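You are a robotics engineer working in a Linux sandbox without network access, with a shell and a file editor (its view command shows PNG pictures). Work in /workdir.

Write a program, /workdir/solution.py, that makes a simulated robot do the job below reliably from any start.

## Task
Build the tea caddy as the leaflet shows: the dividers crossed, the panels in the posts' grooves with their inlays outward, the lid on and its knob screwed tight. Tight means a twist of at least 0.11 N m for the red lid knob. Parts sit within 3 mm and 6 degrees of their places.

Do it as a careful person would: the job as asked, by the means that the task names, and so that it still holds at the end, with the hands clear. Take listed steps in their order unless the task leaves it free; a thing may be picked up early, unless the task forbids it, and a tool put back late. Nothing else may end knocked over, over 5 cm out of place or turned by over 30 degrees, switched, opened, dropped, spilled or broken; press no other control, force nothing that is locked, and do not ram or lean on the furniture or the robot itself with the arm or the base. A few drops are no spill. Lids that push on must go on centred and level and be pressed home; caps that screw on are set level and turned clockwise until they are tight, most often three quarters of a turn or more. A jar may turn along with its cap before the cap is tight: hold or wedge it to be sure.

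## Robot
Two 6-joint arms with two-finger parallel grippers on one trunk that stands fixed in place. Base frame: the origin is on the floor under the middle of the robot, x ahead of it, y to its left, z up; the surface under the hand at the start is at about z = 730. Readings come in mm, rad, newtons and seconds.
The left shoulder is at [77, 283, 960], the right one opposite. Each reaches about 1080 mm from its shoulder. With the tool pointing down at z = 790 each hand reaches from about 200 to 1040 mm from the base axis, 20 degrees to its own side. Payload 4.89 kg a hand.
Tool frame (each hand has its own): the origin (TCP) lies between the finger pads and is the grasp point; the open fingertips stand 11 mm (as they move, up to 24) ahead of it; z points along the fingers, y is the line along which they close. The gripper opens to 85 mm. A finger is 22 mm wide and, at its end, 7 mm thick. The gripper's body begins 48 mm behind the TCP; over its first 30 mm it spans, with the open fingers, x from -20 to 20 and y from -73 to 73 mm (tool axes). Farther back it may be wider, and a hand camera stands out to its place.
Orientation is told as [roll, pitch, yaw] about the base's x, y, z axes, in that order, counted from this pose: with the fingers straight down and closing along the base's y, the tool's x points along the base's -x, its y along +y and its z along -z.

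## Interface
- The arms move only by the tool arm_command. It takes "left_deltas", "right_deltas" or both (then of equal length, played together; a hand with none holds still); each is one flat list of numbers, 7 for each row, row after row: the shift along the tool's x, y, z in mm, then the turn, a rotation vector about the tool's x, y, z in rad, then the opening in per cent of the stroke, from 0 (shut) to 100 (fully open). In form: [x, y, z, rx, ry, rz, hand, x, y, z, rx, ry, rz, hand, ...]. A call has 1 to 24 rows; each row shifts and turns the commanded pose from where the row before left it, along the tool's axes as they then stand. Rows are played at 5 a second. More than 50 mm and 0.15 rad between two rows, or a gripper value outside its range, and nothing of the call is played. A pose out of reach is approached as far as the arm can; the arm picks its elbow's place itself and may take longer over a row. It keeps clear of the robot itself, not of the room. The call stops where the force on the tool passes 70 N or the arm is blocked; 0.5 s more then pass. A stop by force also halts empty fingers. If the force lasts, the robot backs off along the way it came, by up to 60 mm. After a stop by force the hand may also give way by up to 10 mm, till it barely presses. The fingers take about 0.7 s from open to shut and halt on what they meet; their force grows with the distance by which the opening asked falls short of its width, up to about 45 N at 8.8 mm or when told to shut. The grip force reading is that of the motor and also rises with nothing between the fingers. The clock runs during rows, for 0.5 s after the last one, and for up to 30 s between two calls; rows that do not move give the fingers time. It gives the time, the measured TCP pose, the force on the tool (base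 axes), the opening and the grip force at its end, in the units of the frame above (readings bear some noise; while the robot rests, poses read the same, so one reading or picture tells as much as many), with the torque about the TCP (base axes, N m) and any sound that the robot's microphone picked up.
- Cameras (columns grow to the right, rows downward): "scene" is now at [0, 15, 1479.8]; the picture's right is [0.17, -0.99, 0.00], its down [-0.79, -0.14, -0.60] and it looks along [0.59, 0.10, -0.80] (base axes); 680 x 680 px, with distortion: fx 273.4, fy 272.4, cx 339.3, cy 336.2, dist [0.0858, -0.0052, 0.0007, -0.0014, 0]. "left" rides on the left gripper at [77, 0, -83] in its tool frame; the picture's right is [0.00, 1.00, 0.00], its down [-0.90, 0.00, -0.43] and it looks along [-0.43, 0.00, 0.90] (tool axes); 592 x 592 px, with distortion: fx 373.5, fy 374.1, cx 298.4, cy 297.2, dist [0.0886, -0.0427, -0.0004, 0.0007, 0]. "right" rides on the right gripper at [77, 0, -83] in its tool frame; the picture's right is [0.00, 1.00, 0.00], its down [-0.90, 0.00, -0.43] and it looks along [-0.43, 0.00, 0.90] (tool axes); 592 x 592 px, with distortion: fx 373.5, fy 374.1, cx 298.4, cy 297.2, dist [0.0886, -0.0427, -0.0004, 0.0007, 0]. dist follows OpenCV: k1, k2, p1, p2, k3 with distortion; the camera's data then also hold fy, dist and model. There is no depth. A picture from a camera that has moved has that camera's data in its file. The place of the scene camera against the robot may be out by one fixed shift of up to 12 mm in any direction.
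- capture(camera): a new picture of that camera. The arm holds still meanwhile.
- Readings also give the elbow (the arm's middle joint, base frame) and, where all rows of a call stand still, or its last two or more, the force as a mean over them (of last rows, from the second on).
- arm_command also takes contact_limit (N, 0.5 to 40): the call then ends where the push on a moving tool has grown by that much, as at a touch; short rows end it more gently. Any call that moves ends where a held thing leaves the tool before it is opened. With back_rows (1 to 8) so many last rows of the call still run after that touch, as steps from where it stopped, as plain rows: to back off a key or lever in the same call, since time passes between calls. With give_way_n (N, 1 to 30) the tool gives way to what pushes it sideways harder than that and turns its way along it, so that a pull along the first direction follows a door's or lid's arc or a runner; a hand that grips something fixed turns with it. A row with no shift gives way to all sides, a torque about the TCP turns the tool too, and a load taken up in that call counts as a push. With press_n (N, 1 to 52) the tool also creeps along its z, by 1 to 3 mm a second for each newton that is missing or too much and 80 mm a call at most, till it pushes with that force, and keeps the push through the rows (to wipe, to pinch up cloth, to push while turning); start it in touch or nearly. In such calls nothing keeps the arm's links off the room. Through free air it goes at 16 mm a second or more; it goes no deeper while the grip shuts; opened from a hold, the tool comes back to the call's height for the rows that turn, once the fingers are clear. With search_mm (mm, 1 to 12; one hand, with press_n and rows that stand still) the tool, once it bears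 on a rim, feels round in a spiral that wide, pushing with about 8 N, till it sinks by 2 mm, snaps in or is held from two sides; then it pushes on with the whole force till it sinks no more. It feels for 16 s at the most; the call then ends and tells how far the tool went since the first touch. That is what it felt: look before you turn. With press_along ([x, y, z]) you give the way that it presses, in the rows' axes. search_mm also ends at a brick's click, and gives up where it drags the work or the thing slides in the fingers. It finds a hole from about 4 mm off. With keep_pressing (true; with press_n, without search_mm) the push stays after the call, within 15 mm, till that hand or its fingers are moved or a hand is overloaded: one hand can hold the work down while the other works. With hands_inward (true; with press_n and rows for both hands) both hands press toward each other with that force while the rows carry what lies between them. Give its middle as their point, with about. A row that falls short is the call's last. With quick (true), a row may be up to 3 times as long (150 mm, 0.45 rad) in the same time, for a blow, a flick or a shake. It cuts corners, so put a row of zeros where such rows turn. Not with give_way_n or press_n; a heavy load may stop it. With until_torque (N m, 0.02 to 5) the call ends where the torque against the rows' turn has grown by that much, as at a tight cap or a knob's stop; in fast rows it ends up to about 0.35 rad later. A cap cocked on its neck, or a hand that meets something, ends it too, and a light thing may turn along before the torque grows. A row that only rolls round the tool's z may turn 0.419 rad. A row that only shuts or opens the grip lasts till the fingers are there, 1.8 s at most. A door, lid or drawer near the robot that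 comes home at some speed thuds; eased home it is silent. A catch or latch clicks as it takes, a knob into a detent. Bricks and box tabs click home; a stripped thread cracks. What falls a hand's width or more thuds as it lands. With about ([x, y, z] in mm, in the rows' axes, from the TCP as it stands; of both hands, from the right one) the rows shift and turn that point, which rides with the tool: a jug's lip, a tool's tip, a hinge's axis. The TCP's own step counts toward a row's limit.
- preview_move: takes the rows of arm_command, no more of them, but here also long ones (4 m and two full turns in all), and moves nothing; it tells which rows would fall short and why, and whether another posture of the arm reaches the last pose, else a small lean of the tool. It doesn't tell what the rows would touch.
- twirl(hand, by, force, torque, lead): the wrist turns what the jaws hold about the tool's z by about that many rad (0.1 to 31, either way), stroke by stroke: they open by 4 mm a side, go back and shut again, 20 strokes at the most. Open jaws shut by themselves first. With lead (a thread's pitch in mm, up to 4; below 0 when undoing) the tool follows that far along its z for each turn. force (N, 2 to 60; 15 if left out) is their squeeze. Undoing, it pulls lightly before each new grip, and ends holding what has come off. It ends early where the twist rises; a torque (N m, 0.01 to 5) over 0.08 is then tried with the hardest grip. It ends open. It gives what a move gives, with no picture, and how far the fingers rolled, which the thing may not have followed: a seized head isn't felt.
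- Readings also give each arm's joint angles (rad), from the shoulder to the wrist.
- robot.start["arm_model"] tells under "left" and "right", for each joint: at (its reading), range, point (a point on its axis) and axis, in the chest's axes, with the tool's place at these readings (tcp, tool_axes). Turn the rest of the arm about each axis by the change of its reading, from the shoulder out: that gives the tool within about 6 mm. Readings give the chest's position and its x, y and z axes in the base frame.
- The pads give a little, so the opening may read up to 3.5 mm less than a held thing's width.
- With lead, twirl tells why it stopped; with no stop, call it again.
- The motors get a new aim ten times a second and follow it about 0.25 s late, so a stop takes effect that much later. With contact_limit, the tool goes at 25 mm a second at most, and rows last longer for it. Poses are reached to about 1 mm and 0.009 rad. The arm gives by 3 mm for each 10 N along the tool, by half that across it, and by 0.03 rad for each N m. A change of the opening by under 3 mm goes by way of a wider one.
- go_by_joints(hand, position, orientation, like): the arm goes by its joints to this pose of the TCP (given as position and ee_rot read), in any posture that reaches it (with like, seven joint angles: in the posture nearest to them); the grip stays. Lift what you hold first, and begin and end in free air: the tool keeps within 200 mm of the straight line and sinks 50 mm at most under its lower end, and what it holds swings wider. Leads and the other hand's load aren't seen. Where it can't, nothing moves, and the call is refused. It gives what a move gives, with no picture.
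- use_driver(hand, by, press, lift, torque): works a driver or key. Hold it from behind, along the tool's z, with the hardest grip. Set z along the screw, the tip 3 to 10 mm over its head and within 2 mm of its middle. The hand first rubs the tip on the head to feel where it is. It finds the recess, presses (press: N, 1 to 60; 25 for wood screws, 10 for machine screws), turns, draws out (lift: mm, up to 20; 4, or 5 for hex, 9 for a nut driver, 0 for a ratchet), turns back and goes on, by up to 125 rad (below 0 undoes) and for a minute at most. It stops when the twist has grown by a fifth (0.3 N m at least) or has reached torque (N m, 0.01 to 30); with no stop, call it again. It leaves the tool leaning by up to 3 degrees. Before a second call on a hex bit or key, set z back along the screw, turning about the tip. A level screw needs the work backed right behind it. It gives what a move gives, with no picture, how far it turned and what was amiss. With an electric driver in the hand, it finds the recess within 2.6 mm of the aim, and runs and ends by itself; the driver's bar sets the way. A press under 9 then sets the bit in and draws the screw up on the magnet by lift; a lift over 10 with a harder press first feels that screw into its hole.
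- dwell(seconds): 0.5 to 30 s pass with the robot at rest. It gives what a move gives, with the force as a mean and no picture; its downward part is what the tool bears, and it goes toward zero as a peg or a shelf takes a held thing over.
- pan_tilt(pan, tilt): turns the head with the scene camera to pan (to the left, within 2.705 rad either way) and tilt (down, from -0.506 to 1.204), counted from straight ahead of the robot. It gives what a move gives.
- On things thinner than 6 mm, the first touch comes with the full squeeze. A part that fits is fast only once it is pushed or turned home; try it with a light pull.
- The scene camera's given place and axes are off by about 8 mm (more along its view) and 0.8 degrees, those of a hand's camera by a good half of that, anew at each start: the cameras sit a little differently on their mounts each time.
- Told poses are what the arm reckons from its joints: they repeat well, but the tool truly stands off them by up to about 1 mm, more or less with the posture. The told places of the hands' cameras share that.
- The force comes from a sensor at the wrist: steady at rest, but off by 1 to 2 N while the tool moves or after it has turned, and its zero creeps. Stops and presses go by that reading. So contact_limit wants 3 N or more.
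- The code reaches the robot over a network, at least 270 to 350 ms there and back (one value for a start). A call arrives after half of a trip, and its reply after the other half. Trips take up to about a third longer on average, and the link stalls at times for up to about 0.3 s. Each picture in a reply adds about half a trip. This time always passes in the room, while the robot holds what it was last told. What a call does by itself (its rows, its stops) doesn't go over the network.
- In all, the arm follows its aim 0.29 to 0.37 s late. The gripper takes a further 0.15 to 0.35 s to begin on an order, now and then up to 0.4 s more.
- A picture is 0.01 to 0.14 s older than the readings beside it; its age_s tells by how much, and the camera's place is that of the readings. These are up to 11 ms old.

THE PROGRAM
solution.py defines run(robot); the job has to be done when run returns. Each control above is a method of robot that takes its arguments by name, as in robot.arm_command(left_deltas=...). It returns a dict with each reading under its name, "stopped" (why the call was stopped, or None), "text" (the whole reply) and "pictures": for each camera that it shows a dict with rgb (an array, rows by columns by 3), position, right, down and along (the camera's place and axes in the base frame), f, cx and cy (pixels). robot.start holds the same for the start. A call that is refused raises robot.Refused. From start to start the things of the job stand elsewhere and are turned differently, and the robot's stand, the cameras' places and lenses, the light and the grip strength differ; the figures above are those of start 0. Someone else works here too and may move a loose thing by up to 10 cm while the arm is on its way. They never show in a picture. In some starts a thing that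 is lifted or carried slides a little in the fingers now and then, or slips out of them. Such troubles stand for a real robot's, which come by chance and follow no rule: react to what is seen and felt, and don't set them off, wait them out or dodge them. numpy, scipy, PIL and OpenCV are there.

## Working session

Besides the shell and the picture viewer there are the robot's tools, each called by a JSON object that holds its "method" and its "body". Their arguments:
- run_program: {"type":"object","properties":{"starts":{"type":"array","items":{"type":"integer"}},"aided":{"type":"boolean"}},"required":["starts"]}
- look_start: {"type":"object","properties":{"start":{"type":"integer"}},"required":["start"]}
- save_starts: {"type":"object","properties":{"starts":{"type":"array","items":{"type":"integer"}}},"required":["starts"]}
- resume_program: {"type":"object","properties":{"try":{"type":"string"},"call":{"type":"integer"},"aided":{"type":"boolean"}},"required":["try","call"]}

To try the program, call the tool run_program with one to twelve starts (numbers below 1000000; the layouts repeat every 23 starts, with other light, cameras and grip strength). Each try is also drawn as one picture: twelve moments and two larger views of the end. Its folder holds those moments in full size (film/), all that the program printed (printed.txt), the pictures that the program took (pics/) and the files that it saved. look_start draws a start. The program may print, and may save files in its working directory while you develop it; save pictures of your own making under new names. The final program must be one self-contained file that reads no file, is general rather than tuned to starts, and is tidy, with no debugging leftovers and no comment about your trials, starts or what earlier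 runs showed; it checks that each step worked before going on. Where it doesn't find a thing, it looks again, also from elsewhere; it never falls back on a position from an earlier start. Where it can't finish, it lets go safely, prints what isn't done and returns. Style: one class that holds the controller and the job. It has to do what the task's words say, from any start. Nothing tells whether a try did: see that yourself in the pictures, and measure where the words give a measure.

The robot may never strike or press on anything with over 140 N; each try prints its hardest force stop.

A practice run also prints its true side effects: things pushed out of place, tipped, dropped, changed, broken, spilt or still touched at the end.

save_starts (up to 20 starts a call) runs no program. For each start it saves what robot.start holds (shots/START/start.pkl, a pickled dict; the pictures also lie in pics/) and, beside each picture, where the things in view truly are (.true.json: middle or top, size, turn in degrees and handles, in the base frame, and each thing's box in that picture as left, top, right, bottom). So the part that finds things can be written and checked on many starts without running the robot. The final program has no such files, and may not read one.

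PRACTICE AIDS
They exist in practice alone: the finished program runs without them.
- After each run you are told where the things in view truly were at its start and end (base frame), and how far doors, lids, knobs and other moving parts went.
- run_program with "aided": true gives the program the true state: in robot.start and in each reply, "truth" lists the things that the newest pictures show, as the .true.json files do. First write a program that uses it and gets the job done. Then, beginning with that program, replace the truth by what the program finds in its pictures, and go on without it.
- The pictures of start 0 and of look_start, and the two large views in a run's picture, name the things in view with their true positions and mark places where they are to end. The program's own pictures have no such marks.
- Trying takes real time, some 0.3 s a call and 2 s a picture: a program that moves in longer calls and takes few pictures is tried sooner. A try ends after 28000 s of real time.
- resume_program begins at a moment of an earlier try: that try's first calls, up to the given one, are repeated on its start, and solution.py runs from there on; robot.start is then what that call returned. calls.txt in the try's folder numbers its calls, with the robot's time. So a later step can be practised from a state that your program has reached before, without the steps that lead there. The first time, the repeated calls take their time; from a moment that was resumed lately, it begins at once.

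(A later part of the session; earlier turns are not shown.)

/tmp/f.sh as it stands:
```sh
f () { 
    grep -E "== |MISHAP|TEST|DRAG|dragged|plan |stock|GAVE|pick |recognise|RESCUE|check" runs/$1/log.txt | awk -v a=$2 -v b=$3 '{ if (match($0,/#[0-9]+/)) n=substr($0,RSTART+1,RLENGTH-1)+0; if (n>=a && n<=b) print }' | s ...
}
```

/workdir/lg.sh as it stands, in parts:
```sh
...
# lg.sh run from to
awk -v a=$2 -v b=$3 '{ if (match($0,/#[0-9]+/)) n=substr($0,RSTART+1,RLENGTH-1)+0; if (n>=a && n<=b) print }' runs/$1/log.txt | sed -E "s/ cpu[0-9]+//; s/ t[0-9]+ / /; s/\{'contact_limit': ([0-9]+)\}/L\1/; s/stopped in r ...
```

```bash
cd /workdir; grep -E "DRAG" -A5 runs/019_start*/log.txt | grep -v "^--" | sed -E 's/runs.019_start//; s/ t[0-9]+ cpu[0-9]+//; s/ +/ /g; s/log.txt//; s/\[ /[/g; s/stopped in row ([0-9]+) .{12,14} the force on the tool changed by[ a-z]* (held|tool)/TOUCH\1 \2/' | cut -c1-150 | grep -v "plan \|RESCUE" | head -40; source /tmp/f.sh; f 019_start109 80 320 | grep -v recognise | cut -c1-175
```

```text
104/: #141 DRAG divider [235.67 -5.28 -13.96] [-87.92 22.55 -22.45]
104/- #144 play 24 {'contact_limit': 4} F [-0.4, -0.2, 1.0] gap 0.0 TOUCH23 tool [-0.04 -0.31 -7. ] [0. 0. 0.]
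104/- #145 play 16 {'contact_limit': 15} F [-1.0, -2.3, 3.9] gap 0.0 tool [-0.54 -0.95 -2. ] [0.06 -0.23 0. ]
104/- #146 dragged to [210.28 -19.34 -13.96] [-87.92 22.55 -22.45]
104/- #150 recognise divider 6 [210.11 -19.69 -14.16] [28.2 110.41 111.59] up [-0. 1. 0.01] seen True q 0.44 c 0.83 TRUTH d [1.7 0. 0.3] yaw -164.0 ti
104/- #154 recognise divider 6 [210.21 -19.81 -13.94] [28.43 110.82 111.41] up [-0. 1. 0.01] seen True q 0.44 c 0.91 TRUTH d [1.5 0. 0.5] yaw -164.0 t
104/: #154 DRAG divider [210.21 -19.81 -13.94] [28.43 110.82 111.41]
104/- #157 play 24 {'contact_limit': 4} F [0.6, -0.2, 0.6] gap 0.0 TOUCH24 tool [-0.69 -0.17 -6.7 ] [-0. -0.06 -0.11]
104/- #158 play 16 {'contact_limit': 15} F [1.6, 1.3, 3.9] gap 0.0 tool [-1.47 0.27 -2. ] [-0.12 -0.11 -0.11]
104/- #159 dragged to [238.56 -26.25 -13.94] [28.43 110.82 111.41]
104/- #163 recognise divider 6 [239.19 -26.53 -14.23] [27.48 108.43 112.92] up [-0.01 1. 0.04] seen True q 0.43 c 0.83 TRUTH d [1.3 0.3 0.3] yaw -164.
104/- #167 recognise divider 6 [239.23 -26.64 -13.99] [28.03 110.22 111.86] up [-0. 1. 0.02] seen True q 0.43 c 0.91 TRUTH d [1.2 0.3 0.5] yaw -164.0 
106/: #93 DRAG divider [-240.48 -25.17 -8.25] [15.36 127.31 107.85]
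106/- #93 MISHAP Mishap('no way was found to grasp the divider')
106/- #97 recognise divider 6 [-240.67 -25.11 -8.07] [-99.23 12.06 -13.85] up [0.04 -0.99 -0.17] seen True q 0.43 c 0.78 TRUTH d [0. -0. 1.] yaw 164.0
106/- #101 recognise divider 6 [-240.7 -25.11 -8.24] [15.39 127.68 107.77] up [-0.04 0.99 -0.16] seen True q 0.44 c 0.87 TRUTH d [0.1 -0. 0.9] yaw 164
106/- #101 TEST force drag
106/: #101 DRAG divider [-240.7 -25.11 -8.24] [15.39 127.68 107.77]
106/- #101 MISHAP Mishap('no way was found to grasp the divider')
106/- #105 recognise divider 6 [-240.58 -25.25 -8.09] [15.31 127.67 107.66] up [-0.05 0.99 -0.16] seen True q 0.44 c 0.77 TRUTH d [-0. 0.1 1. ] yaw 16
106/- #109 recognise divider 6 [-240.57 -25.22 -8.16] [15.32 127.29 108.05] up [-0.05 0.99 -0.16] seen True q 0.44 c 0.86 TRUTH d [-0.1 0.1 1. ] yaw 1
106/: #131 DRAG divider [14.06 106.07 -9.85] [2.02 139.29 112.4 ]
106/- #134 play 24 {'contact_limit': 4} F [0.4, 0.3, 0.7] gap 0.0 TOUCH21 tool [-0.5 -0.06 -11.6 ] [-0.11 0. -0.11]
106/- #137 play 51 {'contact_limit': 15} F [-2.2, 0.8, 2.9] gap 0.0 tool [0.5 0.21 -1. ] [0.06 0.11 0. ]
106/- #138 dragged to [-85.44 105.95 -10.85] [2.02 139.29 112.4 ]
106/- #142 recognise divider 6 [-77.4 106.7 -9.74] [-6.55 125.99 126.64] up [-0.07 1. 0. ] seen True q 0.46 c 0.82 TRUTH d [-0.1 0. 1.4] yaw -178.0 ti
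106/- #146 recognise divider 6 [-77.36 106.77 -9.99] [-6.61 126.3 126.42] up [-0.07 1. -0. ] seen True q 0.46 c 0.90 TRUTH d [-0.2 -0. 1.1] yaw -178.0
109/: #145 DRAG divider [347.73 65.71 -13.71] [-5.95 124.43 -124.64]
109/- #148 play 24 {'contact_limit': 4} F [0.1, -0.3, 0.7] gap 0.0 TOUCH23 tool [-0.58 -0.16 -7.4 ] [0. 0. -0.]
109/- #149 play 16 {'contact_limit': 15} F [-1.6, -1.5, 4.4] gap 0.0 tool [0.01 -0.36 -2.2 ] [0.11 -0. -0.11]
109/- #150 dragged to [318.38 65.76 -13.51] [-5.95 124.43 -124.64]
109/- #154 recognise divider 6 [318.05 65.63 -13.91] [-6.01 124.31 -124.69] up [0. -1. 0.] seen True q 0.45 c 0.83 TRUTH d [0.6 -0.9 1. ] yaw -130.0 t
109/- #158 recognise divider 6 [318.09 65.64 -13.59] [89.82 4.3 4.28] up [-0. 1. 0.] seen True q 0.45 c 0.91 TRUTH d [0.6 -0.9 1.3] yaw -130.0 tilt 90
109/: #158 DRAG divider [318.09 65.64 -13.59] [89.82 4.3 4.28]
109/- #161 play 25 {'contact_limit': 4} F [0.6, 0.0, 0.8] gap 0.0 TOUCH22 tool [0.37 -0.25 -11.6 ] [0. -0. -0.]
109/- #165 play 91 {'contact_limit': 15} F [0.1, 0.1, 0.0] gap 0.0 tool [-2.49 1.09 0.79] [0. -0. -0.]
109/- #166 dragged to [362.9 241.75 -16.39] [89.82 4.3 4.28]
109/- #170 recognise divider 6 [353.13 202.75 -16.64] [-6.25 109.03 -139.22] up [0.02 -0.97 0.24] seen True q 0.42 c 0.83 TRUTH d [-0.4 -1.7 1.2] yaw 
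109/- #174 recognise divider 6 [353.08 202.86 -16.7 ] [-6.25 109.38 -139.03] up [0.02 -0.97 0.23] seen True q 0.41 c 0.91 TRUTH d [-0.3 -1.8 1.2] yaw 
109/: #234 DRAG divider [344.62 222.02 -22.66] [-1.61 127.11 -126.24]
 #86 pick divider [318.9 71.5 4.3] [0.2 -179.8 -0.7] final w 5.0 tcp [-0. -0. -26.] lean 0>0
 #113 check [-0.0 0.2 0.0] [-0.1 -0.0 0.1] True
#113 == 3 an upper divider
 #113 pick divider [-324.9 139.1 4.5] [-179.4 0.1 0.1] REST [440. -2. -5.] [127.2 127.3 0.] w 5.0 tcp [39. -0. -23.] lean 38>38
 #120 TEST DROP at [327.7 49.8 94.0] [-179.6 0.0 -0.1]
 #123 MISHAP Mishap('the divider slipped out of the fingers')
 #131 pick divider [351.0 47.2 3.9] [-0.5 179.9 0.6] final w 5.0 tcp [0. -0. -26.] lean 0>0
 #137 MISHAP Mishap('the divider slipped out of the fingers')
 #145 TEST force drag
 #145 DRAG divider [347.7 65.7 -13.7] [-5.9 124.4 -124.6]
 #150 dragged to [318.3 65.7 -13.5] [-5.9 124.4 -124.6]
 #158 TEST force drag
 #158 DRAG divider [318.0 65.6 -13.5] [89.8 4.3 4.2]
 #166 dragged to [362.9 241.7 -16.3] [89.8 4.3 4.2]
 #174 plan False 0s
 #174 RESCUE True
 #174 pick divider [353.0 202.8 -16.7] [-6.2 109.3 -139.0] REST [340. 58. -7.6] [-49.1 -72.2 90.2] w 40.07466123988185 tcp [-62. -19. 5.] lean 30>30
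 #180 MISHAP Mishap('the divider slipped out of the fingers')
 #189 plan False 1s
 #189 RESCUE True
 #189 pick divider [344.5 221.8 -22.4] [-1.5 127.1 -126.1] REST [440. -2. -22.2] [-68.9 -70.6 69.9] w 40.084336062528 tcp [-69. -23. -0.] lean 45>45
 #195 MISHAP Mishap('the fingers missed the divider')
 #204 plan False 1s
 #204 RESCUE True
 #204 pick divider [344.5 221.8 -22.5] [-1.6 127.1 -126.1] REST [440. -2. -22.2] [-68.8 -70.6 69.9] w 40.0803654052593 tcp [-69. -23. -0.] lean 45>45
 #210 MISHAP Mishap('the fingers missed the divider')
 #219 plan False 0s
 #219 RESCUE True
 #219 pick divider [344.5 221.8 -22.3] [-1.5 127.0 -126.2] REST [440. 78. -22.2] [-68.8 -70.5 70.] w 40.01269900807594 tcp [-69. -22. -0.] lean 45>45
 #225 MISHAP Mishap('the fingers missed the divider')
 #234 plan False 0s
 #234 DRAG divider [344.6 222.0 -22.6] [-1.6 127.1 -126.2]
 #240 dragged to [369.7 236.6 -22.6] [-1.6 127.1 -126.2]
 #248 pick divider [433.4 241.8 -22.7] [-7.9 124.1 -122.8] REST [440. -2. 30.5] [-69.2 -69.3 -69.2] w 40.0 tcp [16. -23. -0.] lean 45>45
 #275 pick divider [439.5 -1.6 30.1] [-69.2 -69.1 -69.4] REST [340. 58. 4.] [173.8 46.6 0.] w 5.0 tcp [56. -0. -22.] lean 45>45
 #294 pick divider [340.5 59.7 4.0] [-173.8 -46.0 -0.0] final w 5.0 tcp [0. 0. -26.] lean 0>0
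 #314 check [0.2 -0.0 -0.1] [-0.0 0.0 0.0] True
#314 == 4 a post
```

```bash
cd /workdir; cat dev.json; wc -l src/*.py; cat mk.sh; grep -n "def squeezes" -A45 src/b_models.py
```

```text
{"any": {"random": 2, "drag": 2, "upto": 3}}
  129 src/a_geo.py
  355 src/b_models.py
  166 src/c_pic.py
  131 src/d0_class.py
  288 src/d_eyes.py
  135 src/e_look.py
  155 src/f_plan.py
  345 src/g_job.py
  134 src/z_dbg.py
 1838 total
#!/bin/bash
cd /workdir/src; cat a_geo.py b_models.py c_pic.py d0_class.py d_eyes.py e_look.py f_plan.py g_job.py > ../core.py
cd ..; if [ "$1" = final ]; then cp core.py solution.py; else cat core.py src/z_dbg.py > solution.py; echo "_DEVS = $(cat dev.json 2>/dev/null || echo {})" >> solution.py; fi
325:def squeezes(part, skew, depth):
326-    """Grasps across a part as it lies or leans, with level fingers down to this share of its height."""
327-    half, upright = part.shape.half, frame(turn=-turn_of(part.pose))
328-    length = np.eye(3)[half.argmax()]
329-    heading = part.pose[:3, :3] @ length
330-    closings = upright @ frame(turn=(np.arctan2(heading[1], heading[0]) + skew) * Z) @ spins(Z, 2)
331-    width, height = 2 * (half * (1 - length)) @ abs(closings[0, :3, 1:3])
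332-    if width > STROKE - 2 * FINGER_PLAY or skew and width < 15:
333-        return []
334-    bite = max(depth * height, 4.3) - height / 2
335-    anchors = np.outer((0, -0.4, 0.4, -0.8, 0.8, -1, 1), half * length) + max(-bite, 0) * part.pose[2, :3]
336-    return grips(width + 22 * abs(skew), closings, anchors, bite=max(bite, 0),
337-                 angles=spins(Y, 24) if depth else DOWN, least=2 * half.min())
338-
339-
340-def plate_grips(half):
341-    edge = grid((0, -15, 15, -30, 30, -45, 45), [0], (half[2] - 9, 9 - half[2]))
342-    return (grips(2 * half[1], spins(Z, 2), edge, final=(0, 1), angles=spins(Y, 48))
343-            + grips(2 * half[2], UP["y"] @ spins(Z, 2), grid((0, -25, 25, -48, 48), [0], [0]), bite=0))
344-
345-
346-GRIPS = {
347-    "divider": plate_grips(PARTS["divider"].half),
348-    "panel": plate_grips(PARTS["panel"].half),
349-    "post": (grips(22, spins(Z, 4), grid([0], [0], (22, 5, -12)), final=[0], bite=10)
350-             + grips(66, UP["y"] @ spins(Z, 2), [(0, 0, 0)])),
351-    "lid": grips(44, spins(Z, 24), [(0, 0, 4)], final=[0], bite=3.5, angles=DOWN),
352-    "knob": grips(30, spins(Z, 24), [(0, 0, 4)], final=[0]),
353-}
354-
355-
```

```bash
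cd /workdir; cat src/a_geo.py src/b_models.py
```

```text
"""Build the tea caddy of the leaflet with one arm and the camera on its hand.

Every thing is a box model with a 4x4 pose in the robot's base frame (mm, rad). Things are found
by their colours and measured by their edges; grasps are searched against the same models.
"""
from contextlib import suppress
from functools import lru_cache
from itertools import islice, product
from types import SimpleNamespace as Record

import cv2
import numpy as np
from numpy.linalg import inv, norm
from scipy.spatial.transform import Rotation

X, Y, Z = np.eye(3)
QUARTER = np.pi / 2
DEGREE = np.pi / 180


# ---------------------------------------------------------------- geometry

def frame(at=(0, 0, 0), turn=(0, 0, 0)):
    """Poses from places and rotation vectors; either may be a stack."""
    at, turn = np.broadcast_arrays(np.asarray(at, float), np.asarray(turn, float))
    pose = np.tile(np.eye(4), at.shape[:-1] + (1, 1))
    turns = Rotation.from_rotvec(turn.reshape(-1, 3).copy()).as_matrix()
    pose[..., :3, :3] = turns.reshape(at.shape + (3,))
    pose[..., :3, 3] = at
    return pose


def spins(axis, count):
    """Turns about an axis in even steps round the circle."""
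    return frame(turn=np.outer(np.arange(count) * 2 * np.pi / count, axis))


def products(first, second):
    """Every pose of one stack followed by every pose of another."""
    return (np.reshape(first, (-1, 1, 4, 4)) @ np.reshape(second, (-1, 4, 4))).reshape(-1, 4, 4)


def turn_of(matrix):
    return Rotation.from_matrix(matrix[..., :3, :3]).as_rotvec()


def placed(pose, points):
    return points @ np.swapaxes(pose[..., :3, :3], -1, -2) + pose[..., None, :3, 3]


def moved(pose, shift=(0, 0, 0), turn=(0, 0, 0)):
    """A pose shifted, and turned about its own origin, along the base's axes."""
    result = frame(pose[..., :3, 3] + shift, turn)
    result[..., :3, :3] = result[..., :3, :3] @ pose[..., :3, :3]
    return result


def gap_between(first, second):
    """Distance and angle from one pose to another."""
    return norm(first[:3, 3] - second[:3, 3]), norm(turn_of(inv(first) @ second))


def is_askew(pose):
    """Whether none of the pose's axes is plumb."""
    return abs(pose[2, :3]).max() < np.cos(2 * DEGREE)


def unit(vectors):
    return vectors / (norm(vectors, axis=-1, keepdims=True) + 1e-9)


def dot(first, second):
    return (first * second).sum(-1)


def grid(*values):
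    return np.stack(np.meshgrid(*values, indexing="ij"), -1).reshape(-1, len(values)).astype(float)


def box(*spans):
    """The map from the cube -1..1 onto a box; a span is (low, high) or a half size."""
    low, high = np.array([(-s, s) if np.isscalar(s) else sorted(s) for s in spans], float).T
    return frame((low + high) / 2) @ np.diag([*(high - low) / 2, 1])


CORNERS = grid((-1, 1), (-1, 1), (-1, 1))


def heights(boxes):
    """Lowest and highest z of each box."""
    half = abs(boxes[..., 2, :3]).sum(-1)
    return boxes[..., 2, 3] - half, boxes[..., 2, 3] + half


def inside(boxes, points):
    return (abs(placed(inv(boxes), points)) < 1).all(-1).any(0)


def beyond(spans, points):
    """How far points lie outside a rectangle; below 0 within it."""
    return (abs(points[..., :2] - np.mean(spans, 1)) - np.ptp(spans, 1) / 2).max(-1)


def crossing(start, way, half=1):
    """After how many ways a ray enters a box round the origin; infinite if it never does."""
    one, other = (-half - start) / (way + 1e-12), (half - start) / (way + 1e-12)
    enter, leave = np.minimum(one, other).max(0), np.maximum(one, other).min(0)
    return np.where(leave > np.maximum(enter, 0), enter, np.inf)


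def hidden(boxes, eye, points):
    """Which points lie behind or well inside a box as seen from the eye."""
    to_cube, core = inv(boxes), 1 - 0.25 / norm(boxes[:, None, :3, :3], axis=2)
    start = placed(to_cube, points)
    return (crossing(start.T, (placed(to_cube, eye[None]) - start).T, core.T) < 1).any(1)


def clearance(first, second, most=20.0):
    """Least gap between two sets of boxes, by separating axes; below 0 where they overlap."""
    size = [norm(boxes[:, :3, :3], axis=(1, 2)) for boxes in (first, second)]
    apart = norm(first[:, None, :3, 3] - second[:, :3, 3], axis=-1)
    i, j = np.nonzero(apart < size[0][:, None] + size[1] + most)
    a, b = np.swapaxes(first[i, :3, :3], 1, 2), np.swapaxes(second[j, :3, :3], 1, 2)
    axes = unit(np.hstack([a, b, np.cross(a[:, :, None], b[:, None]).reshape(-1, 9, 3)]))
    spread = abs(axes @ np.swapaxes(np.hstack([a, b]), 1, 2)).sum(-1)
    gaps = abs(dot(axes, (first[i, :3, 3] - second[j, :3, 3])[:, None])) - spread
    return np.where(spread > 0.1, gaps, -np.inf).max(1).min(initial=most)


# ---------------------------------------------------------------- models of the things

# Each colour from light to shade: logarithms of green, red / green and blue / green, less the board's.
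COLOURS = {
    "board": [(0.05, 0, 0), (-0.45, 0.01, -0.02)],
    "pale": [(0.5, 0.11, -0.12), (0.2, 0.16, -0.18), (-0.25, 0.19, -0.23)],
    "paper": [(0.4, 0.08, -0.03), (0.05, 0.1, -0.05)],
    "dark": [(-0.45, 0.26, -0.12), (-0.8, 0.32, -0.19), (-1.2, 0.38, -0.27), (-1.8, 0.37, -0.25)],
    "green": [(-0.22, -0.16, -0.15), (-0.33, -0.28, -0.23)],
    "orange": [(-0.03, 0.4, -0.3), (-0.4, 0.47, -0.38), (-0.8, 0.52, -0.45)],
    "red": [(-0.45, 0.69, -0.18), (-0.8, 0.8, -0.25), (-1.3, 0.9, -0.35)],
    "yellow": [(0, 0.22, -0.7), (-0.7, 0.3, -0.8)],
    "black": [(-1, 0.04, -0.02), (-1.7, 0.07, -0.04)],
}
BEVEL = 0.15


def palette(*names):
    return np.isin(list(COLOURS), names)


def line(start, end, least=8, step=6.0):
    """Rows of a point and the direction there; short edges get more than their share."""
    start, end = np.asarray(start, float), np.asarray(end, float)
    count = least + int(norm(end - start) / step)
    points = start + np.outer((np.arange(count) + 0.5) / count, end - start)
    return np.hstack([points, np.tile(unit(end - start), (count, 1))])


def loop(corners):
    return np.vstack([line(a, b) for a, b in zip(corners, np.roll(corners, 1, 0))])


def square(half, z, x=0, y=0):
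    return loop(placed(spins(Z, 4), np.array([[half, half, z]]))[:, 0] + (x, y, 0))


def ring(radius, z):
    around = spins(Z, max(8, int(3 * radius)))
    return np.hstack([around[:, :3, 0] * radius + z * Z, around[:, :3, 1]])


def drum(radius, span):
    """Four boxes that together nearly fill a cylinder."""
    return list(spins(Z, 8)[:4] @ box(0.92 * radius, 0.38 * radius, span))


def ridges(boxes):
    """The outer edges of a body made of boxes."""
    boxes, found = np.array(boxes), []
    for solid, axis in product(boxes, range(3)):
        along, *across = np.roll(solid[:3, :3].T, -axis, 0)
        sides = grid((-1, 1), (-1, 1))
        outward = sides @ unit(np.array(across))
        for middle, out in zip(solid[:3, 3] + sides @ across, outward):
            edge = line(middle - along, middle + along)
            filled = sum(inside(boxes, edge[:, :3] + 0.05 * way) for way in outward)
            found.append(edge[filled == 1] - [*BEVEL * out, 0, 0, 0])
    return np.vstack(found)


def skin(profile):
    """Where a turned body of (radius, z) corners may show its outline.

    Rows of a point, the direction of the outline there and the normals on its two sides.
    """
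    corners = np.insert(np.array(profile, float), 1, 0, axis=1)
    normals, rows = np.cross(Y, unit(np.diff(corners, axis=0))), []
    for corner, below, above in zip(corners[1:], normals, normals[1:]):
        rows.append([corner, Y, below, above])
    for start, end, normal in zip(corners, corners[1:], normals):
        sides = placed(spins(Z, 144)[[1, -1]], normal[None])[:, 0]
        rows += [[row[:3], row[3:], *sides] for row in line(start, end, 1, 1.3)]
    return placed(spins(Z, 72), np.reshape(rows, (-1, 3))).reshape(-1, 12)


def model(boxes, edges=(), spots=(), curved=(), front=(), hues=(), coat=(), **more):
    """What a thing looks like, in its own frame.

    spots: pairs of a colour and the points that show it, the most telling first. front: edges that
    are painted on the -y face. hues: further colours that it may seem to have. coat: pairs of a box
    and its palette, if not all of the thing may show all of its colours.
    """
    return Record(boxes=np.array(boxes), edges=np.vstack([np.zeros((0, 6)), *edges]),
                  curved=np.reshape(curved, (-1, 12)), front=np.reshape(front, (-1, 6)),
                  spots=np.vstack([points for _, points in spots]),
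                  colours=np.array([list(COLOURS).index(name) for name, points in spots for _ in points]),
                  coat=coat or [(solid, palette(*hues, *dict(spots))) for solid in boxes], **more)


def base_model():
    """The caddy's base. The middle of its top face is the origin of the whole jig."""
    spans = (-48, -21.75), (-16.25, 16.25), (21.75, 48)
    pads = [box(a, b, (0, 5)) for a in spans for b in spans]
    plate = [box(80, 80, (-16, 0))]
    edges = ridges(plate + pads)
    holes = [square(6.25, 0, x, y) for x, y in grid((-60, 60), (-60, 60))]
    felt = (-44, -26, -11, 11, 26, 44)
    rim = placed(spins(Z, 4), grid((55, 76), (-76, -40, 0, 40), [0])).reshape(-1, 3)
    return model(plate + pads, [edges[edges[:, 2] > -1], *holes],
                 [("green", grid(felt, felt, [5])), ("dark", rim)])


BOARD_TOP, TABLE_TOP, RAIL_HEIGHT = -16.0, -25.0, 9.0
BOARD, TABLE = ((-400, 400), (-110, 190)), ((-660, 524), (-182, 420))
RACK_ROWS = (-65, 3, 71, 139)
RACKS = {"divider": Record(x=-325, length=12, gap=3.2, width=11),
         "panel": Record(x=-185, length=35, gap=4.2, width=12)}


def jig_model():
    """The table and the work board with its chocks, racks and sockets."""
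    board = box(*BOARD, (TABLE_TOP, BOARD_TOP))
    fittings = list(spins(Z, 4) @ box((80, 90.5), 25, (BOARD_TOP, BOARD_TOP + 7)))
    fittings += [frame((x, 145, BOARD_TOP)) @ box(16, 16, (0, 11)) for x in (-90, -30, 30, 90)]
    for rack, y, side in product(RACKS.values(), RACK_ROWS, (-1, 1)):
        rail = box(rack.length, (side * rack.gap, side * rack.width), (0, RAIL_HEIGHT))
        fittings.append(frame((rack.x, y, BOARD_TOP)) @ rail)
    boxes = np.array([box(*TABLE, (TABLE_TOP - 30, TABLE_TOP)), board, *fittings])
    hues = [palette("pale"), palette("board")] + [palette("pale", "orange", "dark")] * len(fittings)
    return Record(boxes=boxes, coat=list(zip(boxes, hues)))


def leaflet_model():
    """A sheet that leans back from the middle of its foot line."""
    lean = frame(turn=-27 * DEGREE * X)
    face = placed(lean, grid((-200, -130, -60, 0, 60, 130, 200), [0], (8, 60, 140, 220, 285)))
    around = np.vstack([grid(np.linspace(-200, 200, 9), [-10], [0]), grid((-225, 225), (0, 20, 40), [0])])
    return model([lean @ box(225, (-5, 10), (0, 305)), box(225, (0, 193), (0, 2))],
                 spots=[("paper", face), ("pale", around)], hues=COLOURS)


FLIPS = frame(turn=np.pi * np.array([0 * X, X, Y, Z]))
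UP = dict(zip(("z", "-z", "x", "-x", "y", "-y"),
              frame(turn=QUARTER * np.array([0 * X, 2 * X, -Y, Y, X, -X]))))
# A part is found with one of its rests up, as it is or as an alike; it is put down on its stands.
PLATE_RESTS = {"rests": ("z", "y", "x"), "stands": tuple(UP)}
# The attitudes of a part that is propped up by other things, short of its half turns.
ATTITUDES = products(products(spins(Z, 24), spins(Y, 12)[:4]), spins(Z, 12)[:6])


def divider_model():
    """Slots up; x runs along it and y through it. Both long sides get edge points alike."""
    spans = (-55.5, -22), (-22, -16), (-16, 16), (16, 22), (22, 55.5)
    prongs = [box(span, 2.5, (-0.4, 20)) for span in spans[::2]]
    return model([box(55.5, 2.5, (-20, -0.4)), *prongs],
                 [ridges([box(span, 2.5, (-20, -0.4)) for span in spans] + prongs)],
                 [("orange", grid((0, -53, -38, 38, 53), [0], (0, -17, -8, 8, 17)))], hues=("dark",),
                 half=np.array([55.5, 2.5, 20]), alike=FLIPS[:2], **PLATE_RESTS)


def panel_model():
    """The inlay is on the -y face."""
    boxes = [box(54.5, 3.5, 28)]
    inlay = loop(np.array([(32.3, -3.5, 0), (0, -3.5, 17), (-32.3, -3.5, 0), (0, -3.5, -17)]))
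    spots = np.vstack([grid((0, -20, 20), [0], (24, -24)), grid((-42, 42, -52, 52), [0], (0, -25, 25))])
    return model(boxes, [ridges(boxes)], [("pale", spots)], front=inlay, hues=("dark", "red", "orange"),
                 half=np.array([54.5, 3.5, 28]), alike=FLIPS[[0, 3]], **PLATE_RESTS)


def post_model():
    """Tenon down, grooves in the +x and +y faces."""
    body = (-23, 33)
    boxes = [box((-11, 5), (-11, 5), body), box((3.9, 11), (3.9, 11), body), box(6, 6, (-33, -23)),
             box((5, 11), (-11, -3.9), body), box((-11, -3.9), (5, 11), body)]
    spots = np.vstack([grid([0], [0], (0, -30)), grid((-8.5, 8.5), (-8.5, 8.5), (-20, -3, 14, 30))])
    return model(boxes, [ridges(boxes)], [("dark", spots)],
                 half=np.array([11, 11, 33]), alike=products(FLIPS[:2], spins(Z, 4)), rests=("z", "x"),
                 stands=("z", "x", "-x", "y", "-y"))


def lid_model():
    """Cream triangles toward +x and -x; the thin stud on the boss is left out."""
    plate = [box(75, 75, (-10.75, -2)), box(48.5, 48.5, (-17.5, -10.75))]
    seams = [line((18 * a, 18 * b, -2), (60 * a, 60 * b, -2)) for a, b in grid((-1, 1), (-1, 1))]
    wedge = np.array([(45, 0, -2), (56, 0, -2), (56, 48, -2), (56, -48, -2), (36, 28, -2), (36, -28, -2)])
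    wedges = placed(spins(Z, 4), wedge)
    rim = placed(spins(Z, 4), grid([67], (-67, -20, 20), [-2])).reshape(-1, 3)
    boxes = plate + drum(22, (-2, 9.5))
    diamonds = [frame((x, y, -2), QUARTER / 2 * Z) @ box(half, half, 0.4)
                for x, y, half in ((30, 0, 21), (45, 30, 10.5), (45, -30, 10.5))]
    coat = [(solid, palette("dark", "orange")) for solid in boxes]
    coat.append((box(60, 60, (-2, -1.8)), palette("pale", "orange")))
    coat += [(spin @ diamond, palette(name)) for spin, name in zip(spins(Z, 4), ("pale", "orange") * 2)
             for diamond in diamonds]
    return model(boxes, [ridges(plate[:1]), square(60, -2), ring(21.8, 9.3), *seams],
                 [("dark", [(16, 0, 9.5), *rim]), ("pale", np.vstack(wedges[::2])),
                  ("orange", np.vstack(wedges[1::2]))], coat=coat,
                 half=np.array([75, 75, 17.5]), alike=FLIPS[:1], rests=("z",), stands=("z",))


def knob_model():
    """Foot down."""
    profile = [(0, -14.9), (11, -14.9), (11, -12.3), (8.5, -9), (8.5, -6), (15, -1), (15, 9), (12, 13),
               (6, 14.8), (0, 15)]
    spots = np.vstack([[(0, 0, 3), (0, 0, 13)], ring(12.5, 4)[::5, :3], ring(7, -13)[::5, :3]])
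    boxes = drum(15, (-1, 9)) + drum(12, (-3.3, 13)) + drum(8.5, (-15, 14)) + drum(11, (-15, -12.3))
    return model(boxes, [ring(3.3, -15)], [("red", spots)], skin(profile),
                 half=np.array([15, 15, 15]), alike=FLIPS[:1], rests=("z", "-z", "x"), stands=("z", "x"))


BASE, JIG, LEAFLET = base_model(), jig_model(), leaflet_model()
PARTS = {"lid": lid_model(), "panel": panel_model(), "divider": divider_model(),
         "post": post_model(), "knob": knob_model()}
KNOB_SEAT = 26.0 * Z                              # the tight knob's middle in the lid's frame
THREAD, PITCH = 4.0, 1.0                          # how far the knob screws down, and its lead


def leaflet_step(name, kind, place, turn, alike, gates=()):
    """A part's poses on the base, and how high above them it must pass narrow openings."""
    poses = frame(turn=turn * QUARTER * Z) @ frame(place) @ alike
    return Record(name=name, kind=kind, poses=poses, gates=gates, crossing=len(gates) > 1)


STEPS = (
    [leaflet_step("a lower divider", "divider", (0, 19, 20), turn, FLIPS[[0, 3]], [5]) for turn in (0, 2)]
    + [leaflet_step("an upper divider", "divider", (0, 19, 20), turn, FLIPS[1:3], [40, 20, 5])
       for turn in (1, 3)]
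    + [leaflet_step("a post", "post", (-60, -60, 23), turn, FLIPS[:1], [10]) for turn in range(4)]
    + [leaflet_step("a panel", "panel", (0, -60, 28), turn, FLIPS[[0, 2]], [56]) for turn in (2, 0, 1, 3)]
    + [leaflet_step("the lid", "lid", (0, 0, 66.75), 0, FLIPS[[0, 3]], [7]),
       leaflet_step("the knob", "knob", 66.75 * Z + KNOB_SEAT, 0, spins(Z, 24))])


# ---------------------------------------------------------------- model of the robot

DOWN = frame(turn=np.pi * Y)
CAMERA = frame((77, 0, -83), -25.5 * DEGREE * Y) @ frame(turn=QUARTER * Z)
STROKE = 85.0
FINGER_PLAY = 7.0                                 # between an open finger and the part


def fingertip(gap):
    """How far the fingertips stand ahead of the TCP."""
    return 23.6 - 57.15 * (1 - np.cos(np.arcsin(gap / 114.3 - 0.11)))


def finger_boxes(gap):
    tip, half = fingertip(gap), gap / 2
    finger = np.array([box(11, (half, half + 7.5), (tip - 19, tip)),
                       box(11, (half, half + 14), (tip - 38, tip - 19)),
                       box(14, (half, half + 31), (tip - 58, tip - 38)),
                       box(20, (0, 63 + gap / 8), (-78, -48))])
    return products(spins(Z, 2), finger)


HAND_BOXES = np.array([box(38, 38, (-150, -66)), box(45, 45, (-295, -150)),
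                       box((-56, -30), 17, (-105, -66)), CAMERA @ box(23, 23, (-32, 1))])


def arm_at(tools, side):
    """The places of the arm's joints for TCP poses, and whether it can take them."""
    shoulder = np.array([60, 420 * side, 960.0])
    fingers, thumb = tools[..., :3, 2], tools[..., :3, 0]
    wrist = tools[..., :3, 3] - 242 * fingers
    out = wrist - shoulder
    radius = np.maximum(norm(out[..., :2], axis=-1), 135)
    heading = np.arctan2(out[..., 1], out[..., 0]) + side * np.arcsin(134 / radius)
    ahead = np.stack([np.cos(heading), np.sin(heading), 0 * heading], -1)
    across = np.cross(Z, ahead)
    link = np.cross(fingers, across)
    knuckle = wrist - 100 * unit(link)
    cuff = knuckle + 134 * side * across
    reach = norm(cuff - shoulder, axis=-1)
    rise = (np.arctan2(cuff[..., 2] - shoulder[2], dot(cuff - shoulder, ahead))
            + np.arccos(np.clip((425 ** 2 - 392 ** 2 + reach ** 2) / (850 * reach), -1, 1)))
    elbow = shoulder + 425 * (np.cos(rise)[..., None] * ahead + np.sin(rise)[..., None] * Z)
    roll = np.arctan2(dot(np.cross(link, thumb), fingers), -dot(link, thumb))
    folded = (reach < 160) | (radius < 260) | (rise > QUARTER + 0.55)
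    able = ~folded & (reach < 810) & (abs(roll) < 167 * DEGREE) & (norm(link, axis=-1) > 0.4)
    return Record(joints=(wrist, knuckle, cuff, elbow), heading=heading, roll=roll, reach=reach,
                  outward=unit(out * (1, 1, 0)), folded=folded, able=able)


def unfolded(tools, side):
    """The poses, drawn away from the shoulder where the elbow would swing out behind the robot."""
    for _ in range(40):
        arm = arm_at(tools, side)
        tools = moved(tools, 5 * arm.outward * arm.folded[..., None])
    return tools


def link_boxes(tool, side):
    """Boxes round the wrist and the forearm."""
    joints, boxes = arm_at(tool, side).joints, []
    for start, end in zip(joints, joints[1:]):
        way = unit(end - start)
        swing = np.cross(X, way)
        turn = unit(swing) * np.arctan2(norm(swing), way[0])
        boxes.append(frame(start, turn) @ box((-50, norm(end - start) + 50), 50, 50))
    return np.array(boxes)


def lean_of(tools):
    return np.arccos(np.clip(-tools[..., 2, 2], -1, 1))


def tool_line(start, end, side):
    """Poses in row-sized steps from start to end, the wrist rolling the way that it can."""
    def flat(tool):
        tilt = unit(np.cross(-Z, tool[:3, 2])) * lean_of(tool)
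        arm = arm_at(tool, side)
        yaw, near = turn_of(frame(turn=-tilt) @ tool @ DOWN)[2], arm.heading + arm.roll
        return np.array([*tool[:3, 3], *tilt[:2], near + (yaw - near + np.pi) % (2 * np.pi) - np.pi])

    a, b = flat(start), flat(end)
    count = int(max(norm((b - a)[:3]) / 42, norm((b - a)[3:]) / 0.125)) + 1
    steps = np.linspace(a, b, count + 1)[1:]
    return frame(steps[:, :3], steps[:, 3:] * (1, 1, 0)) @ frame(turn=steps[:, 5:] * Z) @ DOWN


def grips(width, closings, anchors, final=(), bite=8.0, angles=spins(Y, 24), least=None):
    """Grasps of one width: the TCP in the part's frame, from all round each closing line.

    The anchor lies between the pads, bite mm behind the fingertips. Only the anchors named in
    final serve to fit the part; all of them serve to move it or to turn it over. least is the
    width that is left if the part turns between the fingers.
    """
    around = products(closings, angles) @ frame((bite - fingertip(width)) * Z)
    return [Record(pose=frame(anchor) @ pose, width=width, least=least or width, final=index in final,
                   anchor=np.array(anchor))
            for index, anchor in enumerate(anchors) for pose in around]


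def squeezes(part, skew, depth):
    """Grasps across a part as it lies or leans, with level fingers down to this share of its height."""
    half, upright = part.shape.half, frame(turn=-turn_of(part.pose))
    length = np.eye(3)[half.argmax()]
    heading = part.pose[:3, :3] @ length
    closings = upright @ frame(turn=(np.arctan2(heading[1], heading[0]) + skew) * Z) @ spins(Z, 2)
    width, height = 2 * (half * (1 - length)) @ abs(closings[0, :3, 1:3])
    if width > STROKE - 2 * FINGER_PLAY or skew and width < 15:
        return []
    bite = max(depth * height, 4.3) - height / 2
    anchors = np.outer((0, -0.4, 0.4, -0.8, 0.8, -1, 1), half * length) + max(-bite, 0) * part.pose[2, :3]
    return grips(width + 22 * abs(skew), closings, anchors, bite=max(bite, 0),
                 angles=spins(Y, 24) if depth else DOWN, least=2 * half.min())


def plate_grips(half):
    edge = grid((0, -15, 15, -30, 30, -45, 45), [0], (half[2] - 9, 9 - half[2]))
    return (grips(2 * half[1], spins(Z, 2), edge, final=(0, 1), angles=spins(Y, 48))
            + grips(2 * half[2], UP["y"] @ spins(Z, 2), grid((0, -25, 25, -48, 48), [0], [0]), bite=0))


GRIPS = {
    "divider": plate_grips(PARTS["divider"].half),
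    "panel": plate_grips(PARTS["panel"].half),
    "post": (grips(22, spins(Z, 4), grid([0], [0], (22, 5, -12)), final=[0], bite=10)
             + grips(66, UP["y"] @ spins(Z, 2), [(0, 0, 0)])),
    "lid": grips(44, spins(Z, 24), [(0, 0, 4)], final=[0], bite=3.5, angles=DOWN),
    "knob": grips(30, spins(Z, 24), [(0, 0, 4)], final=[0]),
}
```

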